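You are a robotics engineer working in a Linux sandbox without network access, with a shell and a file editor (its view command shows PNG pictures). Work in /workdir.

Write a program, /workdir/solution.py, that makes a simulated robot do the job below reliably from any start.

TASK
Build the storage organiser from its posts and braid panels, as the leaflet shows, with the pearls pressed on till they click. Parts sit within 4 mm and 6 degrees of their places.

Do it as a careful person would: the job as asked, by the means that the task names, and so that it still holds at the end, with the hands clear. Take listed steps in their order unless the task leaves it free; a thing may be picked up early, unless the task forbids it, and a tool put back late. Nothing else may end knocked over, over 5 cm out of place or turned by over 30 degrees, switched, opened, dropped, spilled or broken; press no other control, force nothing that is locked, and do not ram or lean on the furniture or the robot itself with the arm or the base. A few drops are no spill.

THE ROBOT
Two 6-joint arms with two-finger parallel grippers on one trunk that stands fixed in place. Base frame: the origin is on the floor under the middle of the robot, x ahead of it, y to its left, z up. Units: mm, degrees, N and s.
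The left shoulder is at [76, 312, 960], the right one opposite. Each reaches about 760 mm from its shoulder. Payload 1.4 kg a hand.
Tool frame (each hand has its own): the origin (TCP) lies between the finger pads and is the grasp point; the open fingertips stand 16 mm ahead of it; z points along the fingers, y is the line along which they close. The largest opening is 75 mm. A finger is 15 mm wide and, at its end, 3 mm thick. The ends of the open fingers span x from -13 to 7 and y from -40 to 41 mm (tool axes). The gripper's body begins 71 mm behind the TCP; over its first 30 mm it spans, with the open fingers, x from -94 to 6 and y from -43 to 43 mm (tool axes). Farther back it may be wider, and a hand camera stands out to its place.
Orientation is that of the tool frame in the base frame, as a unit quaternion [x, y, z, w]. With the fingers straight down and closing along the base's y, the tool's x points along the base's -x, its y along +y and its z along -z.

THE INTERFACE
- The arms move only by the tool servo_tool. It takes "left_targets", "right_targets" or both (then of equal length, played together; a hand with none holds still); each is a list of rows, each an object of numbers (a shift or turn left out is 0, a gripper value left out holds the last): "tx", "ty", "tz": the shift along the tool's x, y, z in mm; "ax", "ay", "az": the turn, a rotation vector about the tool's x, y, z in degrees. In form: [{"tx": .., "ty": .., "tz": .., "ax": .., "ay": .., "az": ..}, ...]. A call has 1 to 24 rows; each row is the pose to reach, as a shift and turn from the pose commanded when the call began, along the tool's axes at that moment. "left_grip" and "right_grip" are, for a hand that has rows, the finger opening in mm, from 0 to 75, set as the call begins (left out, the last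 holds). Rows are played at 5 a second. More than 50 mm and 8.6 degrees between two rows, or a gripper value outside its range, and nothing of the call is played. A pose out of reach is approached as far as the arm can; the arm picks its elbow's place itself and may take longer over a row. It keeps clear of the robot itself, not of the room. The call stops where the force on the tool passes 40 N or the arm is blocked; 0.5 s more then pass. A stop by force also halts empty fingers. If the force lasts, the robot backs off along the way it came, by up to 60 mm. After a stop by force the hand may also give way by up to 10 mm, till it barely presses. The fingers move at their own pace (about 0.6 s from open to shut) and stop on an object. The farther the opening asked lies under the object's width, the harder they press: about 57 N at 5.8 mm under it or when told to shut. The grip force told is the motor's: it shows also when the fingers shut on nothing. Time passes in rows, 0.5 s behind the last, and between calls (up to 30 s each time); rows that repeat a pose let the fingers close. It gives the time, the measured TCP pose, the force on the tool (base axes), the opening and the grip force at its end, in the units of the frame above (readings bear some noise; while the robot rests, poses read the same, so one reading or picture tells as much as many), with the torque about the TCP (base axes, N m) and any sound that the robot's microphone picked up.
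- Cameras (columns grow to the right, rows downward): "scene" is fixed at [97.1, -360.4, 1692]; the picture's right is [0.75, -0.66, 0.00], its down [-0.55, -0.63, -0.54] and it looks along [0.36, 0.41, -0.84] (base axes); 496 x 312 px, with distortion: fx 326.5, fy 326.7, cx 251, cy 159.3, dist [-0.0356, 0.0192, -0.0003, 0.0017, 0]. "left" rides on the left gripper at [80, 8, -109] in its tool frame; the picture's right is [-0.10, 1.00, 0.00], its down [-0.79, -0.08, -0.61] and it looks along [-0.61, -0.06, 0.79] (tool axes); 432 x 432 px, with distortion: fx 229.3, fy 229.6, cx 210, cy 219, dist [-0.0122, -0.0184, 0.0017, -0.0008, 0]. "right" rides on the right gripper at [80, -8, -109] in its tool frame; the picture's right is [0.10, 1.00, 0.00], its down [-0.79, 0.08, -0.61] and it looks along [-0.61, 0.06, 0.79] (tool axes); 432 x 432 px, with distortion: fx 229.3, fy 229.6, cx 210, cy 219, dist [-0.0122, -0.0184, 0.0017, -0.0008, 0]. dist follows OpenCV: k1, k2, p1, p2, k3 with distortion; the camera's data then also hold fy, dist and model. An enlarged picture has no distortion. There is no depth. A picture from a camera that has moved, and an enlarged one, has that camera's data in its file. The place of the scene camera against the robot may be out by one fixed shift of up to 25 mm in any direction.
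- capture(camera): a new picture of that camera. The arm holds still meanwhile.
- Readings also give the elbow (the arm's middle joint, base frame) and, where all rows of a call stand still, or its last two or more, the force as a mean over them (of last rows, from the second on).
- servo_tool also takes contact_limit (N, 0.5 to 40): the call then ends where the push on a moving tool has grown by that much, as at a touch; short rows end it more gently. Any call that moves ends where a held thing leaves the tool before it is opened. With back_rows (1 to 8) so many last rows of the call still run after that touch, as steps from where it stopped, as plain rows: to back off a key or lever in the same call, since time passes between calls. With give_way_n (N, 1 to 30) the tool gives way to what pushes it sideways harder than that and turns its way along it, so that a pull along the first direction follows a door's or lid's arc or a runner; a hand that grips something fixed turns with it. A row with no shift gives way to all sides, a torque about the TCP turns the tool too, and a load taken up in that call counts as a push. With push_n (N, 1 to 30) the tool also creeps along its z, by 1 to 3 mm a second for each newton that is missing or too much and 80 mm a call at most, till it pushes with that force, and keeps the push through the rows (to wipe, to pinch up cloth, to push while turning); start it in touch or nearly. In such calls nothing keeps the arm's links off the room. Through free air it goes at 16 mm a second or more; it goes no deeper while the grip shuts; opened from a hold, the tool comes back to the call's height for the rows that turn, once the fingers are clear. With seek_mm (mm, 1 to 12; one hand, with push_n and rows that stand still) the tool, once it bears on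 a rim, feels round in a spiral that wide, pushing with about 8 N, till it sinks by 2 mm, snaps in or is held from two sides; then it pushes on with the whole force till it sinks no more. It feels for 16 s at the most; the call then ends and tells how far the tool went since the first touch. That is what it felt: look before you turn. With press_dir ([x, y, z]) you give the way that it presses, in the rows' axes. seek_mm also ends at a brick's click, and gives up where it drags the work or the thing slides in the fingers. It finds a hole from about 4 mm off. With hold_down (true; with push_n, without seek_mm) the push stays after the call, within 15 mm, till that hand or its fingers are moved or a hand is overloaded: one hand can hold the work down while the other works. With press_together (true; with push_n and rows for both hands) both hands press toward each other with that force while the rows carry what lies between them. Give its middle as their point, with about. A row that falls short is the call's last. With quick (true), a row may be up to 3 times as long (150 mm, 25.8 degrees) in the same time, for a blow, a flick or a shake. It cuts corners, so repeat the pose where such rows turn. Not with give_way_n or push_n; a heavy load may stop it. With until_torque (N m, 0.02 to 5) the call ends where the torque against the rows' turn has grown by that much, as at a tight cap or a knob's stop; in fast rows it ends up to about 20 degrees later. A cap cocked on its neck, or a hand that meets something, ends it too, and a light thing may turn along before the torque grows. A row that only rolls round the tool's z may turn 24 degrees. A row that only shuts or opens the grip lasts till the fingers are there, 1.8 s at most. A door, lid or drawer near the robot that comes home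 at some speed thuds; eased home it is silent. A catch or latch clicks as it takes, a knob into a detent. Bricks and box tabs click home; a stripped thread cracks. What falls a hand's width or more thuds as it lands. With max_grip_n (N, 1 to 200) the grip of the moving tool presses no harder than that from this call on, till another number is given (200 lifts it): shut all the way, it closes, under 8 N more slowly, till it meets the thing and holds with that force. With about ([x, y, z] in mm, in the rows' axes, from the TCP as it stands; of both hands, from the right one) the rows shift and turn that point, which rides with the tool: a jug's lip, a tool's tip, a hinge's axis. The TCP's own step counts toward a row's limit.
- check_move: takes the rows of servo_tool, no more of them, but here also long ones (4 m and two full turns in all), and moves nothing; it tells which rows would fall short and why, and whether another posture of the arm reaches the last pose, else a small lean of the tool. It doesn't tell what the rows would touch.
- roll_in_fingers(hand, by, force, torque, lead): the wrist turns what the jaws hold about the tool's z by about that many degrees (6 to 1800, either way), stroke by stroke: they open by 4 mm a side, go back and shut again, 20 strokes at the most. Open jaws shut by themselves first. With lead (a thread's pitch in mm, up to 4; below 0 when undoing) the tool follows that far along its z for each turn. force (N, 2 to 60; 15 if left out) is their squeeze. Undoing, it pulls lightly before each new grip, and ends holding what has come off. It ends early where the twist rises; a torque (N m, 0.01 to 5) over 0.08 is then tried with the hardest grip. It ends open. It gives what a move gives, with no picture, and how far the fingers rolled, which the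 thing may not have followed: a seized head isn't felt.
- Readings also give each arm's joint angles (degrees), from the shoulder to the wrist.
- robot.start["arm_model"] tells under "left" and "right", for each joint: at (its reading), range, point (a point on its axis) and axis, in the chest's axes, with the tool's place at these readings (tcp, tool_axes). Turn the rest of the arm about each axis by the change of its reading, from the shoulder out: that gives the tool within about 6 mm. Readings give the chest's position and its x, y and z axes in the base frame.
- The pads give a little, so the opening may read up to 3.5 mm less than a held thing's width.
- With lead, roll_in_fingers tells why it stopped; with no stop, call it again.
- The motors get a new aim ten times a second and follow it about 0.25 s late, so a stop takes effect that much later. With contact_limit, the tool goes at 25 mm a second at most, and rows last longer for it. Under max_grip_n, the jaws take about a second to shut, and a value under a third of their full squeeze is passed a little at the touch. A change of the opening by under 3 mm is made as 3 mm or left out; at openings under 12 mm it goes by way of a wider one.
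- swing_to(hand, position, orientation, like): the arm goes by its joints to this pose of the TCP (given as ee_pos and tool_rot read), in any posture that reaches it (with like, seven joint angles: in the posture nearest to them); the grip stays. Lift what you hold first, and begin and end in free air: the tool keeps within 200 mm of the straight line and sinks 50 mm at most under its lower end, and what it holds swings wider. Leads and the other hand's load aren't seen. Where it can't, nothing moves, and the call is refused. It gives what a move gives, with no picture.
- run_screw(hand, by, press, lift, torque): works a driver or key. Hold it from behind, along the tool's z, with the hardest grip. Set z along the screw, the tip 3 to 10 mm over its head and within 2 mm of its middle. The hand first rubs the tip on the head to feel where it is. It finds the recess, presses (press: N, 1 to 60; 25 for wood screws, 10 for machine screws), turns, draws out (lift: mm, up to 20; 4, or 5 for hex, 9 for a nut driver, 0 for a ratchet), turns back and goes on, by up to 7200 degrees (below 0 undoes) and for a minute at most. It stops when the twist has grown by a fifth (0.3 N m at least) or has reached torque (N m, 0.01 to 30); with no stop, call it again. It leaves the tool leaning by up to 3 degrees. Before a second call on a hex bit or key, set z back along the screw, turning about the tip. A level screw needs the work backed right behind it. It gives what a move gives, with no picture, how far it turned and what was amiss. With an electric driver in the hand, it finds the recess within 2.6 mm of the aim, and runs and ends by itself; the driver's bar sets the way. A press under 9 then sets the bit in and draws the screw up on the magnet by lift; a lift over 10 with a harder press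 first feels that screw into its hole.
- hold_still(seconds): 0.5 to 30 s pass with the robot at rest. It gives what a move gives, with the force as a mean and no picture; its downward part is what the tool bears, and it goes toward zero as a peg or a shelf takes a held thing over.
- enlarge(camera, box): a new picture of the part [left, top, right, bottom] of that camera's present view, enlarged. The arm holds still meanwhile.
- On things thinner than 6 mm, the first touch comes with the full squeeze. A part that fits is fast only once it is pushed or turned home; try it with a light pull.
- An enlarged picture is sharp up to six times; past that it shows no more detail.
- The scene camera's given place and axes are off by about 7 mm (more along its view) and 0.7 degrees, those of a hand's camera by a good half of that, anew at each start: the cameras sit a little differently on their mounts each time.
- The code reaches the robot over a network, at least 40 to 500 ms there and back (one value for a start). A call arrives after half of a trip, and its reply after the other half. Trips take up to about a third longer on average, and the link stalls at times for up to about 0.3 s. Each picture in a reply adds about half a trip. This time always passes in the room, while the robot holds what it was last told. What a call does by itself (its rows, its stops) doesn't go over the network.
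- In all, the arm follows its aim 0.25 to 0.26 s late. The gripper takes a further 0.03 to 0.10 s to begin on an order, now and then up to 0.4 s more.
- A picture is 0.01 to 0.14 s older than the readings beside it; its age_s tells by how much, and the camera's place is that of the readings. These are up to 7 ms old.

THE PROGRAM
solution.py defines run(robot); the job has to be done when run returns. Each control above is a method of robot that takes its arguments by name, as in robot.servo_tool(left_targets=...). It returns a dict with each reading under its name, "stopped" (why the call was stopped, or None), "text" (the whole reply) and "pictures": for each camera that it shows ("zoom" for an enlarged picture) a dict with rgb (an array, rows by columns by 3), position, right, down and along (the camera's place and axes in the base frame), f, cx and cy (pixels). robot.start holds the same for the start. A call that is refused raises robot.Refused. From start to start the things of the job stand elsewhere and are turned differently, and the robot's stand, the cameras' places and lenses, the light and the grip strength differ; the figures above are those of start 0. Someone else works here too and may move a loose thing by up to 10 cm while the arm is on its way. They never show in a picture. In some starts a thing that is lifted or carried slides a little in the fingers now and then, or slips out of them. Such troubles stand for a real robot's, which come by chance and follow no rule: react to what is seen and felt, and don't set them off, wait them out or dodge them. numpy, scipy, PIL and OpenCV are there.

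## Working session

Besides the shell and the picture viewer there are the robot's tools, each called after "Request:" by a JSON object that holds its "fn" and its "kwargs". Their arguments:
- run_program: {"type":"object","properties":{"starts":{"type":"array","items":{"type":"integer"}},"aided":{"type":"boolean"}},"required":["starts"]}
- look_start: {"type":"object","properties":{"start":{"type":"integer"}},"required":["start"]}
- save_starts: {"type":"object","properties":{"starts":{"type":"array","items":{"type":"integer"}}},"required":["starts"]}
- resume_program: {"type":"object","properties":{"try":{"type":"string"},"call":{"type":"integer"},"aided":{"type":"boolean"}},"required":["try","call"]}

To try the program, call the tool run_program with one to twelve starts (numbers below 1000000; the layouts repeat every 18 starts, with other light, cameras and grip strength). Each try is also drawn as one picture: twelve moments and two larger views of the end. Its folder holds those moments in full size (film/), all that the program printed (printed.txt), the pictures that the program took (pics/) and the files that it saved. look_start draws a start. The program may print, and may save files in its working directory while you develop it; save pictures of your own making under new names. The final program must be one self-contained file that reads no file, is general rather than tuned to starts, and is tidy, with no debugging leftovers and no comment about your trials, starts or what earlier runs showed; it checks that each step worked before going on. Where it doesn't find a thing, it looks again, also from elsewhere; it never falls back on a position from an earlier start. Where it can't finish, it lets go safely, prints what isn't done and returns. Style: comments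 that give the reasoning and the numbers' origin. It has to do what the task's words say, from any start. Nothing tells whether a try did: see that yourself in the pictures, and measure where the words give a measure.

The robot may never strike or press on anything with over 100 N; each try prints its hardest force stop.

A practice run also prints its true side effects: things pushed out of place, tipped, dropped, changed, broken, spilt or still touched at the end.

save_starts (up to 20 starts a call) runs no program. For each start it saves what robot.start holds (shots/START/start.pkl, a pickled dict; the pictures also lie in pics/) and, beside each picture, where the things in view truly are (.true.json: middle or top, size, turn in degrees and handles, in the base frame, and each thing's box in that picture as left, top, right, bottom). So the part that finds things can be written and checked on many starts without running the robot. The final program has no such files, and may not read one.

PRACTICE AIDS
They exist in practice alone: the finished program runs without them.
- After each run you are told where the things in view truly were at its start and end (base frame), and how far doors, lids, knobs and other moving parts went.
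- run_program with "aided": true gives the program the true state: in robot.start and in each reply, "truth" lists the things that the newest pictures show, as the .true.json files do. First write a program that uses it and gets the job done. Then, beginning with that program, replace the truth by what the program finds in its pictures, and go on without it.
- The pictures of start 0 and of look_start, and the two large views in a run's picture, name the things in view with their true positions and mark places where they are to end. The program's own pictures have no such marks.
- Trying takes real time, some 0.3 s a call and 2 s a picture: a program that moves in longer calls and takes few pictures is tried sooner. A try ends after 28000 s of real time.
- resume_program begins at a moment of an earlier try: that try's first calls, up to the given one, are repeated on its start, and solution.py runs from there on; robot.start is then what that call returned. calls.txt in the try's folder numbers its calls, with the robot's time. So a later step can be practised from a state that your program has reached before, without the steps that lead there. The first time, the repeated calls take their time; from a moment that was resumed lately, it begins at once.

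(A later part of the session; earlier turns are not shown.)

```bash
cd /workdir; cat src/e_arm.py src/f_plan.py
```

```text
# ---------------------------------------------------------------- moving
# The joints stick and slip, in jumps of up to half a degree, so small corrections do not work.
# A pose is reached well only by a run-up that turns every joint the same way each time.

RUN_UP = np.array([0.7, -1.5, -1.2, 2.5, 2.5, 2.5])      # degrees; raises the hand by about 20 mm
RUN_UP_LAG = np.array([-0.07, 0.25, 0.13, -0.68, -0.36, -0.5])    # command minus reading after it
FRICTION = np.array([0.08, 0.3, 0.2, 0.55, 0.42, 0.5])   # degrees that a turning joint trails by
STIFFNESS = np.array([430.0, 430, 300, 10, 10, 10])      # N m per radian, from pressing on the table
WRIST_ONLY = np.array([0, 0, 0, 1, 1, 1])


class Trouble(Exception):
    """A step did not work; the job looks round again and goes on from what it finds."""


class Arm:
    """One arm with its hand and camera. Poses that come in and go out are true poses."""

    def __init__(self, robot, calibration, side):
        self.robot, self.calibration, self.side = robot, calibration, side
        self.name = "left" if side > 0 else "right"
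        self.lens = [robot.start["pictures"][self.name][key] for key in ("f", "cx", "cy")]
        self.shoulder = JOINT_POINTS[0] + 300 * side * EY
        self.lag, self.heard = RUN_UP_LAG.copy(), ""
        self.held = self.grasp = None        # the part in the fingers, and its pose in the tool's frame
        self.failed_at = []                  # poses of the tool at which steps have failed
        self.note(robot.start)
        self.command, self.in_step = self.joints, False
        self.home = pose((300, 400 * side, 1000), tool_axes(0, 0))     # before its shoulder, out of the way

    def note(self, reply):
        self.reply = reply
        rot = Rotation.from_quat(reply[self.name + "_tool_rot"]).as_matrix()
        self.joints = joints_for(self.side, pose(reply[self.name + "_ee_pos"], rot))
        self.width = reply[self.name + "_width"]
        self.force = np.array(reply[self.name + "_ft_force"])
        self.heard += str(reply.get("heard") or "")

    @property
    def pose(self):
        return self.pose_at(self.joints)

    def pose_at(self, joints):
        return self.calibration.errors[self.side].true(joints)

    def joints_at(self, tool):
        return self.calibration.errors[self.side].joints(tool)

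    def room(self, tool):
        return joint_room(self.joints_at(tool))

    def row(self, start, end):
        return six_of(inv(chain(self.side, start)[0]) @ chain(self.side, end)[0])

    def cut(self, start, end):
        """A move of the joints in steps as short as the servo asks for."""
        for count in itertools.count(1):
            leg = np.linspace(start, end, count + 1)
            if all(np.linalg.norm(row[:3]) < 44 and np.linalg.norm(row[3:]) < 7.5 for row in map(self.row, leg, leg[1:])):
                return list(leg[1:])

    def play(self, commands, grip=None, **options):
        """Plays joint commands as rows of the servo."""
        path = [joints for start, end in zip([self.command, *commands], commands) for joints in self.cut(start, end)]
        if grip is not None:
            options[self.name + "_grip"] = float(grip)
        while path:
            # Far from a call's start, a small turn would show as a large step between two rows.
            rows = list(itertools.takewhile(lambda row: np.linalg.norm(row[3:]) < 80,
                                            (self.row(self.command, joints) for joints in path[:24])))
            targets = [dict(zip(("tx", "ty", "tz", "ax", "ay", "az"), row.tolist())) for row in rows]
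            self.note(self.robot.servo_tool(**{self.name + "_targets": targets}, **options))
            self.command, path = path[len(rows) - 1], path[len(rows):]
            if self.reply["stopped"] or "out of reach" in self.reply["text"]:
                self.command, self.in_step = self.joints, False
                raise Trouble("the %s arm did not get there: %s" % (self.name, self.reply["stopped"] or "out of reach"))

    def swing(self, joints):
        """A move in free air. Unlike rows it is absolute, so the command is known again after it."""
        read = chain(self.side, joints)[0]
        self.note(self.robot.swing_to(hand=self.name, position=read[:3, 3].tolist(),
                                      orientation=Rotation.from_matrix(read[:3, :3]).as_quat().tolist()))
        self.command, self.in_step = joints, not self.reply["stopped"]

    def follow(self, path, rest=0, **options):
        """Goes through joint readings; each command leads by the joint's friction."""
        if min(map(joint_room, path)) < min(-4, joint_room(self.joints) - 1):
            raise Trouble("the way is out of the %s arm's reach" % self.name)
        steps = np.diff([self.joints, *path], axis=0)
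        commands = [joints + FRICTION * np.clip(step / 0.1, -1, 1) for joints, step in zip(path, steps)]
        self.play(commands + commands[-1:] * rest, **options)

    def straight(self, start, end, step):
        change = turn_of(end[:3, :3] @ start[:3, :3].T)
        count = int(max(np.linalg.norm(end[:3, 3] - start[:3, 3]) / step, np.linalg.norm(change) / 5)) + 1
        return [self.joints_at(pose(start[:3, 3] + t * (end[:3, 3] - start[:3, 3]), turn(t * change) @ start[:3, :3]))
                for t in np.linspace(0, 1, count + 1)[1:]]

    def line(self, tool, step=15.0, **options):
        self.follow(self.straight(self.pose, tool, step), **options)

    def fingers(self, opening, **options):
        self.play([self.command] * 5, grip=opening, **options)

    def relax(self):
        """Takes the strain off the wrist, so that the hand stays put when it lets go."""
        self.play([np.where(WRIST_ONLY, self.joints, self.command)] * 2)

    def slopes(self, point):
        """How a point of the room that rides with the tool moves, in mm per degree of each joint."""
        tool, axes, points = chain(self.side, self.joints)
        back = self.pose @ inv(tool)
        return np.radians(np.cross(axes @ back[:3, :3].T, point - apply(back, points))).T

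    def bias(self, point, force):
        """What to add to the joints' commands for the tool to push with force (N) at a point."""
        return np.degrees(np.degrees(self.slopes(point)).T @ force / 1000 / STIFFNESS)

    def dip(self, point, depth):
        """The turn of the shoulder that lowers a point. While it alone turns, nothing else slips."""
        return np.eye(6)[1] * depth / -self.slopes(point)[2, 1]

    def misses(self, contact, points):
        """How far points of the tool would land from their places at contact after a dip."""
        now, goal = apply(self.pose, points), apply(contact, points)
        landing = self.joints + self.dip(now[0], now[0, 2] - goal[0, 2])
        return apply(self.pose_at(landing), points) - goal

    def poise(self, contact, points, gap, within):
        """Stops gap over contact, such that a dip takes the points there within so many mm."""
        for tried in range(7):
            goal = self.joints_at(contact) - self.dip(apply(contact, points[0]), gap)
            self.play([goal + self.lag + RUN_UP * share for share in (1, 1, 1, 0.67, 0.33, 0, 0)])
            self.lag = 0.5 * self.lag + 0.5 * np.clip(self.command - self.joints, -3 * FRICTION, 3 * FRICTION)
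            miss = np.abs(self.misses(contact, points)[:, :2]).max()
            if miss < within * (1 + 0.15 * tried):
                break
        return miss

    def look(self, point=None, size=None, frame=None):
        """A picture; with point and size (mm), or a frame (pixels), an enlarged one of that spot."""
        if point is not None:
            focal, *centre = self.lens
            x, y, z = apply(inv(self.pose @ self.calibration.mount[self.side]), point)
            half = int(np.clip(focal * size / 2 / z * (1 + (x * x + y * y) / z ** 2 / 2), 36, 215))
            u, v = np.clip(centre + focal * np.array([x, y]) / z, half, 431 - half)
            frame = [int(u) - half, int(v) - half, int(u) + half, int(v) + half]
        if frame:
            raw = self.robot.enlarge(camera=self.name, box=frame)["pictures"]["zoom"]
        else:
            raw = self.robot.capture(camera=self.name)["pictures"][self.name]
        picture = Picture(raw)
        picture.side, picture.hand = self.side, Body(hand_shape(self.width), np.eye(4))
        return self.calibration.place(picture)


# ---------------------------------------------------------------- planning

APPROACH = 42.0      # the hand stops this far before a grasp and looks
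SLACK = 6.0          # a plan that is not cheaper by this much is not worth looking for


class Obstacles:
    """The bounding boxes of some bodies, over the table."""

    def __init__(self, bodies):
        self.frames = np.array([inv(b.pose @ pose(b.shape.centre)) for b in bodies])
        self.halves = np.array([b.shape.half for b in bodies])

    def distances(self, points):
        local = points @ self.frames[:, :3, :3].transpose(0, 2, 1) + self.frames[:, None, :3, 3]
        out = np.abs(local) - self.halves[:, None]
        return (np.linalg.norm(np.maximum(out, 0), axis=2) + np.minimum(out.max(2), 0)).min(0)

    def clearance(self, points):
        return min(self.distances(points).min(), points[:, 2].min() - TABLE_Z)

    def hand_gap(self, tools, opening):
        """The least gap round a hand at these poses; its fingertips may come 5 mm nearer the table."""
        points = hand_points(opening)
        return min(self.clearance(apply(tool, points) + 5 * EZ * (points[:, 2:] > 0)) for tool in tools)


def backed(tool, distance):
    return tool @ pose((0, 0, -distance))


def raised(arm, tool, height):
    """The pose that much higher, drawn toward the shoulder where the arm would not reach it."""
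    inward, best = unit((arm.shoulder - tool[:3, 3]) * (1, 1, 0)), (-np.inf, None)
    for pull in np.linspace(0, 1.5 * height, 16):
        higher = shifted(tool, height * EZ + pull * inward)
        best = max(best, (arm.room(higher), higher), key=lambda entry: entry[0])
        if best[0] > 0:
            break
    return best[1]


def route(arm, goal, obstacles, points):
    """Up, across by the joints and down again, as low as leaves room; returns the three legs."""
    start, best = arm.pose, (-np.inf, None)

    def clearance(path):
        return min([obstacles.clearance(apply(arm.pose_at(joints), points)) - 500 * (joint_room(joints) < -4)
                    for joints in path], default=99)

    def round_trunk(joints):
        gap = trunk_gap(joints)
        return joints if gap > 0 else arm.joints_at(shifted(arm.pose_at(joints), -gap * EX))

    ends = [[arm.straight(tool, raised(arm, tool, h), 20) if h else [] for h in (0, 30, 60, 100, 150)]
            for tool in (start, goal)]
    # A leg is blamed only for coming closer to things than its end has to be.
    needed = [min(clearance([arm.joints_at(tool)]) - 2, 15) for tool in (start, goal)]
    spare = [[clearance(leg) - need for leg in legs] for legs, need in zip(ends, needed)]
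    for i, j in sorted(itertools.product(range(5), repeat=2), key=sum):
        up, down = [arm.joints] + ends[0][i], [arm.joints_at(goal)] + ends[1][j]
        shift = np.linalg.norm(arm.pose_at(up[-1])[:3, 3] - arm.pose_at(down[-1])[:3, 3])
        count = int(max(shift / 30, np.abs(down[-1] - up[-1]).max() / 5)) + 3
        across = [up[-1] + (down[-1] - up[-1]) * (1 - np.cos(t)) / 2 for t in np.linspace(0, np.pi, count)]
        margin = min(spare[0][i], spare[1][j])
        if margin > best[0]:
            across[:-1] = map(round_trunk, across[:-1])
            margin = min(margin, clearance(across) - min(25, 4 + shift / 8))
        if margin > best[0]:
            best = (margin, (up[1:], across[1:], down[-2::-1]))
        if margin >= 0:
            break
    return best[1]


def is_upright(part):
    return lean_of(part.pose) < 30


class Grasp:
    """A way to take a part: the tool's pose, and the part's pose in the tool's frame once it is held.

    A part turns to suit the fingers, so where the reach is short they may come in askew.
    """

    def __init__(self, part, point, yaw, width, tilt, skew, side, cost):
        lying = not is_upright(part)
        centre = apply(part.pose, point) + 3 * EZ * lying
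        # The fingertips end 16 mm ahead, so a lying part is taken nearer to them.
        self.tool, square_on = (backed(pose(centre, axes), 4 * lying)
                                for axes in (tool_axes(yaw + skew, tilt, side), tool_axes(yaw, tilt)))
        self.held, self.width, self.cost = inv(square_on) @ part.pose, width, cost
        self.skew = abs(skew) + 2 * abs(side)
        self.opening = self.goal = self.goal_tool = None


def grasps(part):
    """The ways to take a part, the plainest first."""
    frame, upright = part.pose, is_upright(part)
    along = np.degrees(np.arctan2(frame[1, 2], frame[0, 2]))
    tilts, skews, sides = range(-10 if upright else -35, 56 if upright else 46, 5), (0,), (0,)
    if part.shape in FLAT:
        holds = [((0, y, part.shape.height - depth), yaw_of(frame) + k, 6, abs(y) / 4 + 14 - depth)
                 for k in (90, -90) for y in (0, -12, 12, -22, 22) for depth in (14, 7)]
        tilts, skews, sides = range(-31, 54, 7), (0, 8, 16, 24), (0, 7, -7)
    elif part.shape is PEARL and upright:
        holds = [((0, 0, 19), yaw, 23, 0) for yaw in range(0, 360, 20)]
    elif part.shape is PEARL:
        holds = [((0, 0, 16), along + k, 23, 0) for k in (0, 180)] + [((0, 0, 15), along + k, 30, 12) for k in (90, -90)]
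        skews = (0, 15)
    elif upright:
        holds = [((0, 0, z), yaw_of(frame) + k, 22, (z - 46) / 2) for k in (0, 90, 180, 270) for z in (46, 55)]
        skews = (0, 12, 24)
    else:
        holds = [((0, 0, z), along + k, 22, 0) for k in (0, 180) for z in (50, 33)]
        skews = (0, 12, 24, 34)
    ways = [(cost + 1.5 * abs(skew) + 3 * abs(side) + abs(tilt - 18) / 3, point, yaw, width, tilt, skew, side)
            for (point, yaw, width, cost), tilt, skew, side
            in itertools.product(holds, tilts, {sign * skew for skew in skews for sign in (1, -1)}, sides)]
    for cost, *way in sorted(ways):
        yield Grasp(part, *way, cost)


def reach_cost(arm, tools):
    """Points for nearing the arm's limits, and for each time that a step has failed at the first pose."""
    room = np.inf
    for tool in tools:
        room = min(room, arm.room(tool))
        if room < 0.5:
            return np.inf
    failures = sum(np.abs(six_of(inv(failed) @ tools[0])).max() < 16 for failed in arm.failed_at)
    return 2 * max(0, 9 - room) + 35 * failures


def gap_cost(gap):
    return np.inf if gap < -3 else 4 * max(0, 8 - gap) + 8 * max(0, 1 - gap)


def choose_goal(arm, grasp, goals, obstacles, limit=np.inf):
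    """Gives a grasp its cheapest goal under a limit; returns the cost, which is infinite if there is none.

    goals(grasp) yields, for each way of putting the part down: what the step needs to know, the
    tool's poses on the way, and a cost. Costs are points for whatever makes a move less sure.
    """
    best = np.inf
    for goal, tools, cost in goals(grasp):
        if cost < limit:
            cost += reach_cost(arm, tools)
        if cost < limit:
            cost += gap_cost(obstacles.hand_gap(tools, grasp.width + 12))
        if cost < limit:
            best = limit = cost
            grasp.goal, grasp.goal_tool = goal, tools[0]
    return best


def plan(arm, part, goals, obstacles):
    """The cheapest grasp that takes part to one of the goals, or None."""
    best, best_cost = None, np.inf
    for grasp in grasps(part):
        if grasp.cost >= best_cost - SLACK:
            break
        approach = [backed(grasp.tool, distance) for distance in (0, 20, APPROACH)]
        grasp.cost += reach_cost(arm, [grasp.tool, approach[2], shifted(grasp.tool, 16 * EZ)])
        if grasp.cost >= best_cost - SLACK:
            continue
        for spare in (22, 14):
            opening = grasp.width + spare + grasp.skew / 2
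            extra = gap_cost(obstacles.hand_gap(approach, opening)) + (22 - spare)
            if spare == 22 or extra < least:
                least, grasp.opening = extra, opening
            if least < 8:
                break
        grasp.cost += least
        if grasp.cost < best_cost:
            grasp.cost += choose_goal(arm, grasp, goals, obstacles, best_cost - grasp.cost)
        if grasp.cost < best_cost:
            best, best_cost = grasp, grasp.cost
    return best
```

```bash
cd /workdir; cat src/g_find.py
```

```text
# ---------------------------------------------------------------- finding things


def rectified(picture, xs, ys, z, camera=None):
    """The picture's colours on a level grid, and which of them it really shows."""
    points = np.stack(np.broadcast_arrays(xs[:, None], ys[None], z), -1).astype(float)
    local = apply(inv(picture.camera if camera is None else camera), points)
    uv = picture.pixels(local)
    seen = picture.inside(uv) & (local[..., 2] > 30)
    seen[seen] = ~picture.hidden(apply(picture.camera, local[seen]), [], 4)
    return picture.sample(uv), seen


def spot_plate(picture, shape, pitches):
    """The likeliest pose of a light plate on the dark board; the camera's pitch may be off."""
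    step, rim, top = 3.0, 14, BOARD_Z + shape.height
    xs, ys = np.arange(150, 850, step), np.arange(-450, 650, step)
    reach = np.ceil(np.hypot(*shape.half[:2]) / step + 5) * step
    x, y = np.meshgrid(*[np.arange(-reach, reach + 1, step)] * 2, indexing="ij")
    best = (-np.inf, None)
    for pitch in pitches:
        camera = picture.camera @ pose(rot=turn((pitch, 0, 0)))
        rgb, seen = rectified(picture, xs, ys, top, camera)
        light = np.log(rgb[..., 0] + 15)
        light = (np.clip(light - np.median(light[seen]), -0.6, 0.6) * seen).astype(np.float32)
        for yaw in range(-45, 46, 3):
            c, s = np.cos(np.radians(yaw)), np.sin(np.radians(yaw))
            out = np.maximum(abs(c * x + s * y) - shape.half[0], abs(c * y - s * x) - shape.half[1])
            band = np.abs(out) < rim
            template = -np.sign(out) * band
            match = cv2.matchTemplate(light, (template - band * template[band].mean()).astype(np.float32), cv2.TM_CCORR)
            i, j = np.unravel_index(match.argmax(), match.shape)
            if match[i, j] > best[0]:
                best = (match[i, j], picture.camera @ inv(camera) @ flat(xs[i] + reach, ys[j] + reach, top, yaw))
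    return best[1]


def sight_plate(calibration, picture, shape, guess, reach):
    """Fits a plate's holes near guess; if they are there, the calibration learns from it."""
    plate = Body(shape, guess)
    turns = [guess @ pose(rot=turn((0, lean, yaw))) for yaw in (-3, 0, 3) for lean in (-3, 0, 3)]
    search([picture], plate, turns if reach > 10 else [guess], grid(reach, 2), 2)
    fit = Fit([picture]).tie(plate, [15, 15, 15, 4, 4, 4]).solve((5, 3, 2, 1.5, 1))
    share, count = fit.support[plate]
    if share < 0.7 or count < 70:
        return False
    calibration.add(picture, plate, fit.information)
    return True


def aimed(arm, eye, target, swivel=0.0, lean=0.0):
    """A pose within reach whose camera, near eye, has target in the clear part of its picture."""
    for _ in range(70):
        sight = np.asarray(target, float) - eye
        tilt = np.degrees(np.arctan2(np.hypot(*sight[:2]), -sight[2])) - 20
        rot = tool_axes(np.degrees(np.arctan2(sight[1], sight[0])) + swivel, tilt, lean)
        tool = pose(eye - rot @ camera_mount(arm.side)[:3, 3], rot)
        if arm.room(tool) > 5:
            break
        eye = eye + (5 * EX if eye[0] < 215 else 0.1 * (np.array([250, 300 * arm.side, 1060]) - eye))
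    return tool


def viewpoint(arm, target, across, obstacles, other_joints):
    """Where a free hand's camera best watches target, looking along the level direction across."""
    mount, points, options = camera_mount(arm.side), hand_points(arm.width), []
    for azimuth, elevation, distance, aside in itertools.product(
            range(-150, 151, 15), (20, 30, 40, 50), (200, 250, 300, 360), (-25, 0, 25)):
        sight = turn((0, 0, azimuth)) @ turn((0, elevation, 0)) @ EX
        rot = tool_axes(azimuth + aside, 70 - elevation)
        tool = pose(target - distance * sight - rot @ mount[:3, 3], rot)
        cost = distance / 300 + elevation / 60 + abs(aside) / 200 + 0.7 / (abs(sight @ across) + 0.05)
        if (tool[1, 3] - target[1]) * arm.side > 0 and backed(tool, TOOL_LENGTH)[0, 3] > 170:
            hidden = obstacles.distances(target - np.outer(range(24, 150, 8), sight)).min() < 4
            options.append((cost + 0.6 * hidden, tool))
    for cost, tool in sorted(options, key=lambda option: option[0]):
        if (arm.room(tool) > 6 and obstacles.clearance(apply(tool, points)) > 35
                and all(arms_gap(arm.joints_at(tool), joints, arm.side) > 60 for joints in other_joints)):
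            return tool
    raise Trouble("there is no place to watch from")


def locate(pictures, part, reach, others=()):
    """Fits a part that rests on the table, near where it was; returns how well it matches."""
    start = part.pose
    middle = apply(start, part.shape.centre)
    frames = [pose(middle) @ flat(0, 0, 0, yaw) @ pose(-middle) @ start for yaw in (0, -8, 8)]
    step = reach / 10
    search(pictures, part, frames, grid(reach, step), step, others)
    level = inv(part.pose) @ pose(apply(part.pose, part.shape.centre))
    return Fit(pictures, others).tie(part, [9, 9, 1.5, 0.4, 0.4, 20], axes=level).solve().support[part]


def locate_in_stand(pictures, part, reach, others=()):
    """Seen edge on, a panel is little more than a line, so it is fitted together with its stand."""
    stand = part.stand
    part.pose = stand.pose
    shift = best_shift(pictures, [part, stand], grid(reach, 1, *stand.pose[:3, :2].T, 6), 1, [*others, part])[0]
    part.pose = stand.pose = shifted(stand.pose, shift)
    fit = Fit(pictures, others).tie(stand, [5, 5, 0.7, 0.2, 0.2, 3]).tie(part, [0.7, 1, 0.3, 0.2, 1.5, 0.7], to=stand)
    return fit.solve((3.5, 2.5, 1.5, 0.9, 0.6)).borne_out([part, stand])


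def tie_held(fit, arm, hand, slack):
    """The pads leave a part free to slide and turn in their own plane only."""
    across = 0.8 * min(slack, 1)
    sigma = [2.5 * slack, across, 2.5 * slack, across, 2 * slack, across]
    return fit.tie(arm.held, sigma, arm.grasp, to=hand, axes=inv(arm.grasp))


def find_held(arm, pictures, reach, others):
    """Seeks the held part in the fingers, first within reach (mm); returns whether it had moved much."""
    part, hand, watched = arm.held, pictures[0].hand, len(pictures) > 1
    # Its own hand sees a flat part edge on, which tells nothing of a slide.
    telling = pictures[-1:] if part.shape in FLAT else pictures

    def fitted(frame):
        part.pose = frame
        share = tie_held(Fit(pictures, others), arm, hand, 6).solve((2, 1.2, 0.8)).support[part][0]
        vivid, points = pictures[-1].leaf_match(part, np.zeros((1, 3)), others)
        return share - (points - vivid[0]) / 50, part.pose

    best, far = fitted(hand.pose @ arm.grasp), False
    # Each stage has its reach, step and largest turn. The farther off a pose is, the more clearly it has to win.
    for span, step, most, lead in ((reach, 1, 2 * int(min(reach, 6)) * watched, 0.02), (24, 2, 18, 0.08)):
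        trials, shifts = [], grid(span, step, *hand.pose[:3, [0, 2]].T)
        for angle in [0] if part.shape is PEARL else range(-most, most + 1, 2):
            frame = hand.pose @ pose(rot=turn((0, angle, 0))) @ arm.grasp
            trials.append((search(telling, part, [frame], shifts, step, others) - abs(angle) / 2000, part.pose))
        trials.sort(key=lambda trial: -trial[0])
        found = max((fitted(frame) for _, frame in trials[:3]), key=lambda result: result[0])
        if found[0] > best[0] + lead:
            best, far = found, span > 5
        if best[0] > 0.8:
            break
    part.pose = best[1]
    return far


def outline(pictures, shape, frames, shifts):
    """A large thing such as the board, found by its outline, or None."""
    body = Body(shape, frames[0])
    search(pictures, body, frames, shifts, 10)
    fit = Fit(pictures).tie(body, [20, 20, 0.1, 0.02, 0.02, 5]).solve((9, 6, 4, 3))
    return body if fit.support[body][0] > 0.4 else None


def ground(plates, point):
    """The height of whatever lies under a point."""
    return max([TABLE_Z] + [plate.pose[2, 3] for plate in plates
                            if (np.abs(apply(inv(plate.pose), point)[:2]) < plate.shape.half[:2]).all()])


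def votes(pictures, points, others=()):
    """The tints of points in the room, over all pictures that show them. Only what is really there agrees."""
    total, weights = np.zeros((len(points), 2)), np.full(len(points), 0.3)
    for picture in pictures:
        local = apply(inv(picture.camera), points)
        uv = picture.pixels(local)
        seen = picture.inside(uv) & (local[:, 2] > 30)
        if seen.any():
            seen[seen] = ~picture.hidden(points[seen], others, 4)
            weight = seen * np.minimum(picture.focal[0] / np.linalg.norm(local, axis=1), 1.2) ** 2
            total += weight[:, None] * picture.sample(uv, picture.tints())
            weights += weight
    return (total / weights[:, None]) ** 2


WARM, LEAF = 0, 1
# Per shape: its tint, points that have it, and the turns (degrees) to try when it stands and when it lies.
LOOKS = {DARK_POST: (WARM, [(0, 0, z) for z in (-2, 18, 40, 60)], range(0, 90, 15), range(0, 360, 10)),
         PEARL: (WARM, [(0, 0, 5)], [0], range(0, 360, 24)),
         PANEL: (LEAF, [(0, y, 32) for y in (-22, -14, 14, 22)], range(0, 180, 10), range(0, 180, 10)),
         DIVIDER: (WARM, [(0, y, z) for y in (-29, 29) for z in (25, 60, 95)], range(0, 180, 10), range(0, 360, 10))}


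def candidates(pictures, shape, lean, spot, level):
    """Poses at which a shape would rest on this level, cover a spot and agree best with the tints."""
    tint, marks, *turns = LOOKS[shape]
    half = np.abs(turn((0, lean, 0))) @ shape.half
    cover = grid(half[0] + 6, max(4, half.max() / 9), second_reach=half[1] + 4)
    frames = [flat(*spot[:2], level + half[2], yaw) for yaw in turns[lean > 0]]
    shifts = np.array([cover @ frame[:3, :3].T for frame in frames])
    frames = [frame @ pose(rot=turn((0, lean, 0))) @ pose(-shape.centre) for frame in frames]
    points = np.array([apply(frame, marks) for frame in frames])[:, None] + shifts[:, :, None]
    match = np.sqrt(votes(pictures, points.reshape(-1, 3))[:, tint]).reshape(points.shape[:-1]).mean(2) ** 2
    best = match.max(1)
    chosen = np.argsort(-best)[:6 if half.max() > 2 * half[:2].min() + 25 or lean and shape is not PEARL else None]
    return [shifted(frames[k], shifts[k, match[k].argmax()]) for k in chosen
            if best[k] > max(0.8 * best.max(), (0.27, 0.08)[tint])]


def clearest(pictures, spot, others):
    """The six pictures that show a spot largest and least hidden."""
    points = spot + np.outer([0, 12, 25], EZ)
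    pictures = [p for p in pictures if p.inside(p.project(points), 8).any()]
    sizes = [p.scale(spot) * np.mean(p.inside(p.project(points), 8) & ~p.hidden(points, others)) for p in pictures]
    return [pictures[k] for k in np.argsort(sizes)[:-7:-1] if sizes[k] > 0]


def settle(pictures, part, others):
    """Fits a resting part to several pictures; returns the share of its edges that they bear out."""
    own = [copy.copy(picture) for picture in pictures]
    for picture in own:
        picture.hand = copy.copy(picture.hand)
    level = inv(part.pose) @ pose(apply(part.pose, part.shape.centre))
    # A panel's rows of rope look alike, so its height is not left to the fit.
    height = 0.1 if part.shape is PANEL else 2
    fit = Fit(own, others).tie_hands(1, 0.2).tie(part, [9, 9, height, 0.5, 0.5, 20], axes=level)
    share, count = fit.solve((4, 2.5, 1.5, 1)).support[part]
    return count / (count / max(share, 0.01) + 15 * len(pictures))


def identify(pictures, spot, ways, levels, others):
    """The part that best explains a tinted spot, or None; ways are pairs of a shape and its lean."""
    found, known = [], Obstacles(others)
    for (shape, lean), level in itertools.product(ways, levels):
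        frames = [frame for frame in candidates(pictures, shape, lean, spot, level)
                  if known.distances(apply(frame, LOOKS[shape][1])).min() > 0]
        if frames:
            body = Body(shape, frames[0])
            found.append((search(pictures[:4], body, frames, grid(9, 2.25), 3, others), body))
    found.sort(key=lambda entry: -entry[0])
    found = [(settle(pictures, body, others), body) for score, body in found[:3] if score > max(0.2, 0.75 * found[0][0])]
    share, body = max(found, key=lambda entry: entry[0], default=(0, None))
    DEBUG[:] = found
    if share > 0.5 and known.distances(apply(body.pose, LOOKS[body.shape][1])).min() > 2:
        return body
    return None


def colours(pictures, part, marks, others):
    """Red over green and green over blue (as logarithms) at points of a part, in each picture that shows them."""
    points, seen = apply(part.pose, marks), [(99, 99, 99)]
    for picture in pictures:
        uv = picture.project(points)
        seen += list(picture.sample(uv)[picture.inside(uv) & ~picture.hidden(points, others)])
    return -np.diff(np.log(np.array(seen) + 10))


def shade(pictures, part, others):
    """Above zero for a light post or a red panel, below it for a dark post or a green panel."""
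    if part.shape is PANEL:
        face = colours(pictures, part, grid(28, 2, EY, EZ, 10) + 32 * EZ, others)
        return np.percentile(face[:, 0], (4, 96)).sum() - 0.15
    # Light wood is yellower than dark wood, and the stud is gold.
    wood, stud = (np.median(np.diff(colours(pictures, part, np.outer(heights, EZ), others)))
                  for heights in (range(5, 64, 6), (69, 71, 73)))
    return wood + stud / 2 - 0.15


KINDS = {DARK_POST: ("dark post", "light post"), PANEL: ("green panel", "red panel"),
         PEARL: ("pearl",), DIVIDER: ("divider",)}


def detect(pictures, wanted, area, plates, known):
    """Looks over an area (level points) for parts of the wanted kinds; returns them and any new stands."""
    parts, stands = [], []
    for tint, height, fallen in ((WARM, 8, False), (LEAF, 33, False), (LEAF, 6, True), (WARM, 8, True)):
        spots = area * (1, 1, 0) + (BOARD_Z + height) * EZ
        score = None
        while True:
            ways = [(shape, lean) for shape, kinds in KINDS.items() for lean in (0, 90)
                    if sum(map(wanted.count, kinds)) > sum(part.shape is shape for part in parts)
                    and fallen == (lean > 0 and shape in FLAT) and (tint == WARM or shape is PANEL)]
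            if not ways:
                break
            others = known + parts + stands
            if score is None:
                score = votes(pictures, spots)[:, tint]
                spots, score = spots[score > 0.1], score[score > 0.1]
                near = cKDTree(spots).query_ball_point(spots, 6.5)
                score = np.array([score[k].sum() / 9 for k in near]) * (Obstacles(others).distances(spots) > 6)
            if not len(score) or score.max() < 0.12:
                break
            spot = spots[score.argmax()]
            score[np.linalg.norm(spots - spot, axis=1) < 16] = 0
            clear = clearest(pictures, spot, others)
            part = identify(clear, spot, ways, {ground(plates, spot + d) for d in grid(8, 8)}, others)
            DEBUG2.append((tint, height, spot, part, [(round(float(a), 2), KINDS[b.shape][0][:5], int(lean_of(b.pose) > 45)) for a, b in DEBUG]))
            if part:
                part.shade = shade(clear, part, others) if len(KINDS[part.shape]) > 1 else 0
                parts.append(part)
                new = [part]
                if part.shape in FLAT and is_upright(part) and Obstacles(others).distances(part.pose[None, :3, 3] + 5 * EZ) > 3:
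                    part.stand = Body(STAND, flat(*part.pose[:3, 3], yaw_of(part.pose)))
                    stands.append(part.stand)
                    new.append(part.stand)
                    locate_in_stand(clear, part, 6, others)
                # What lies behind the new part only seemed tinted.
                behind = (score > 0.12) & (np.linalg.norm(spots - spot, axis=1) < 170)
                score[behind] = np.minimum(score[behind], votes(pictures, spots[behind], others + new)[:, tint])
                score[Obstacles(new).distances(spots) < 8] = 0
    for shape, kinds in KINDS.items():
        alike = sorted((part for part in parts if part.shape is shape), key=lambda part: part.shade)
        first = np.clip(sum(part.shade < 0 for part in alike), len(alike) - wanted.count(kinds[-1]), wanted.count(kinds[0]))
        for index, part in enumerate(alike):
            part.kind = kinds[0 if index < first else -1]
            part.shape = SHAPES[part.kind]
    return parts, stands


DEBUG, DEBUG2 = [], []
```

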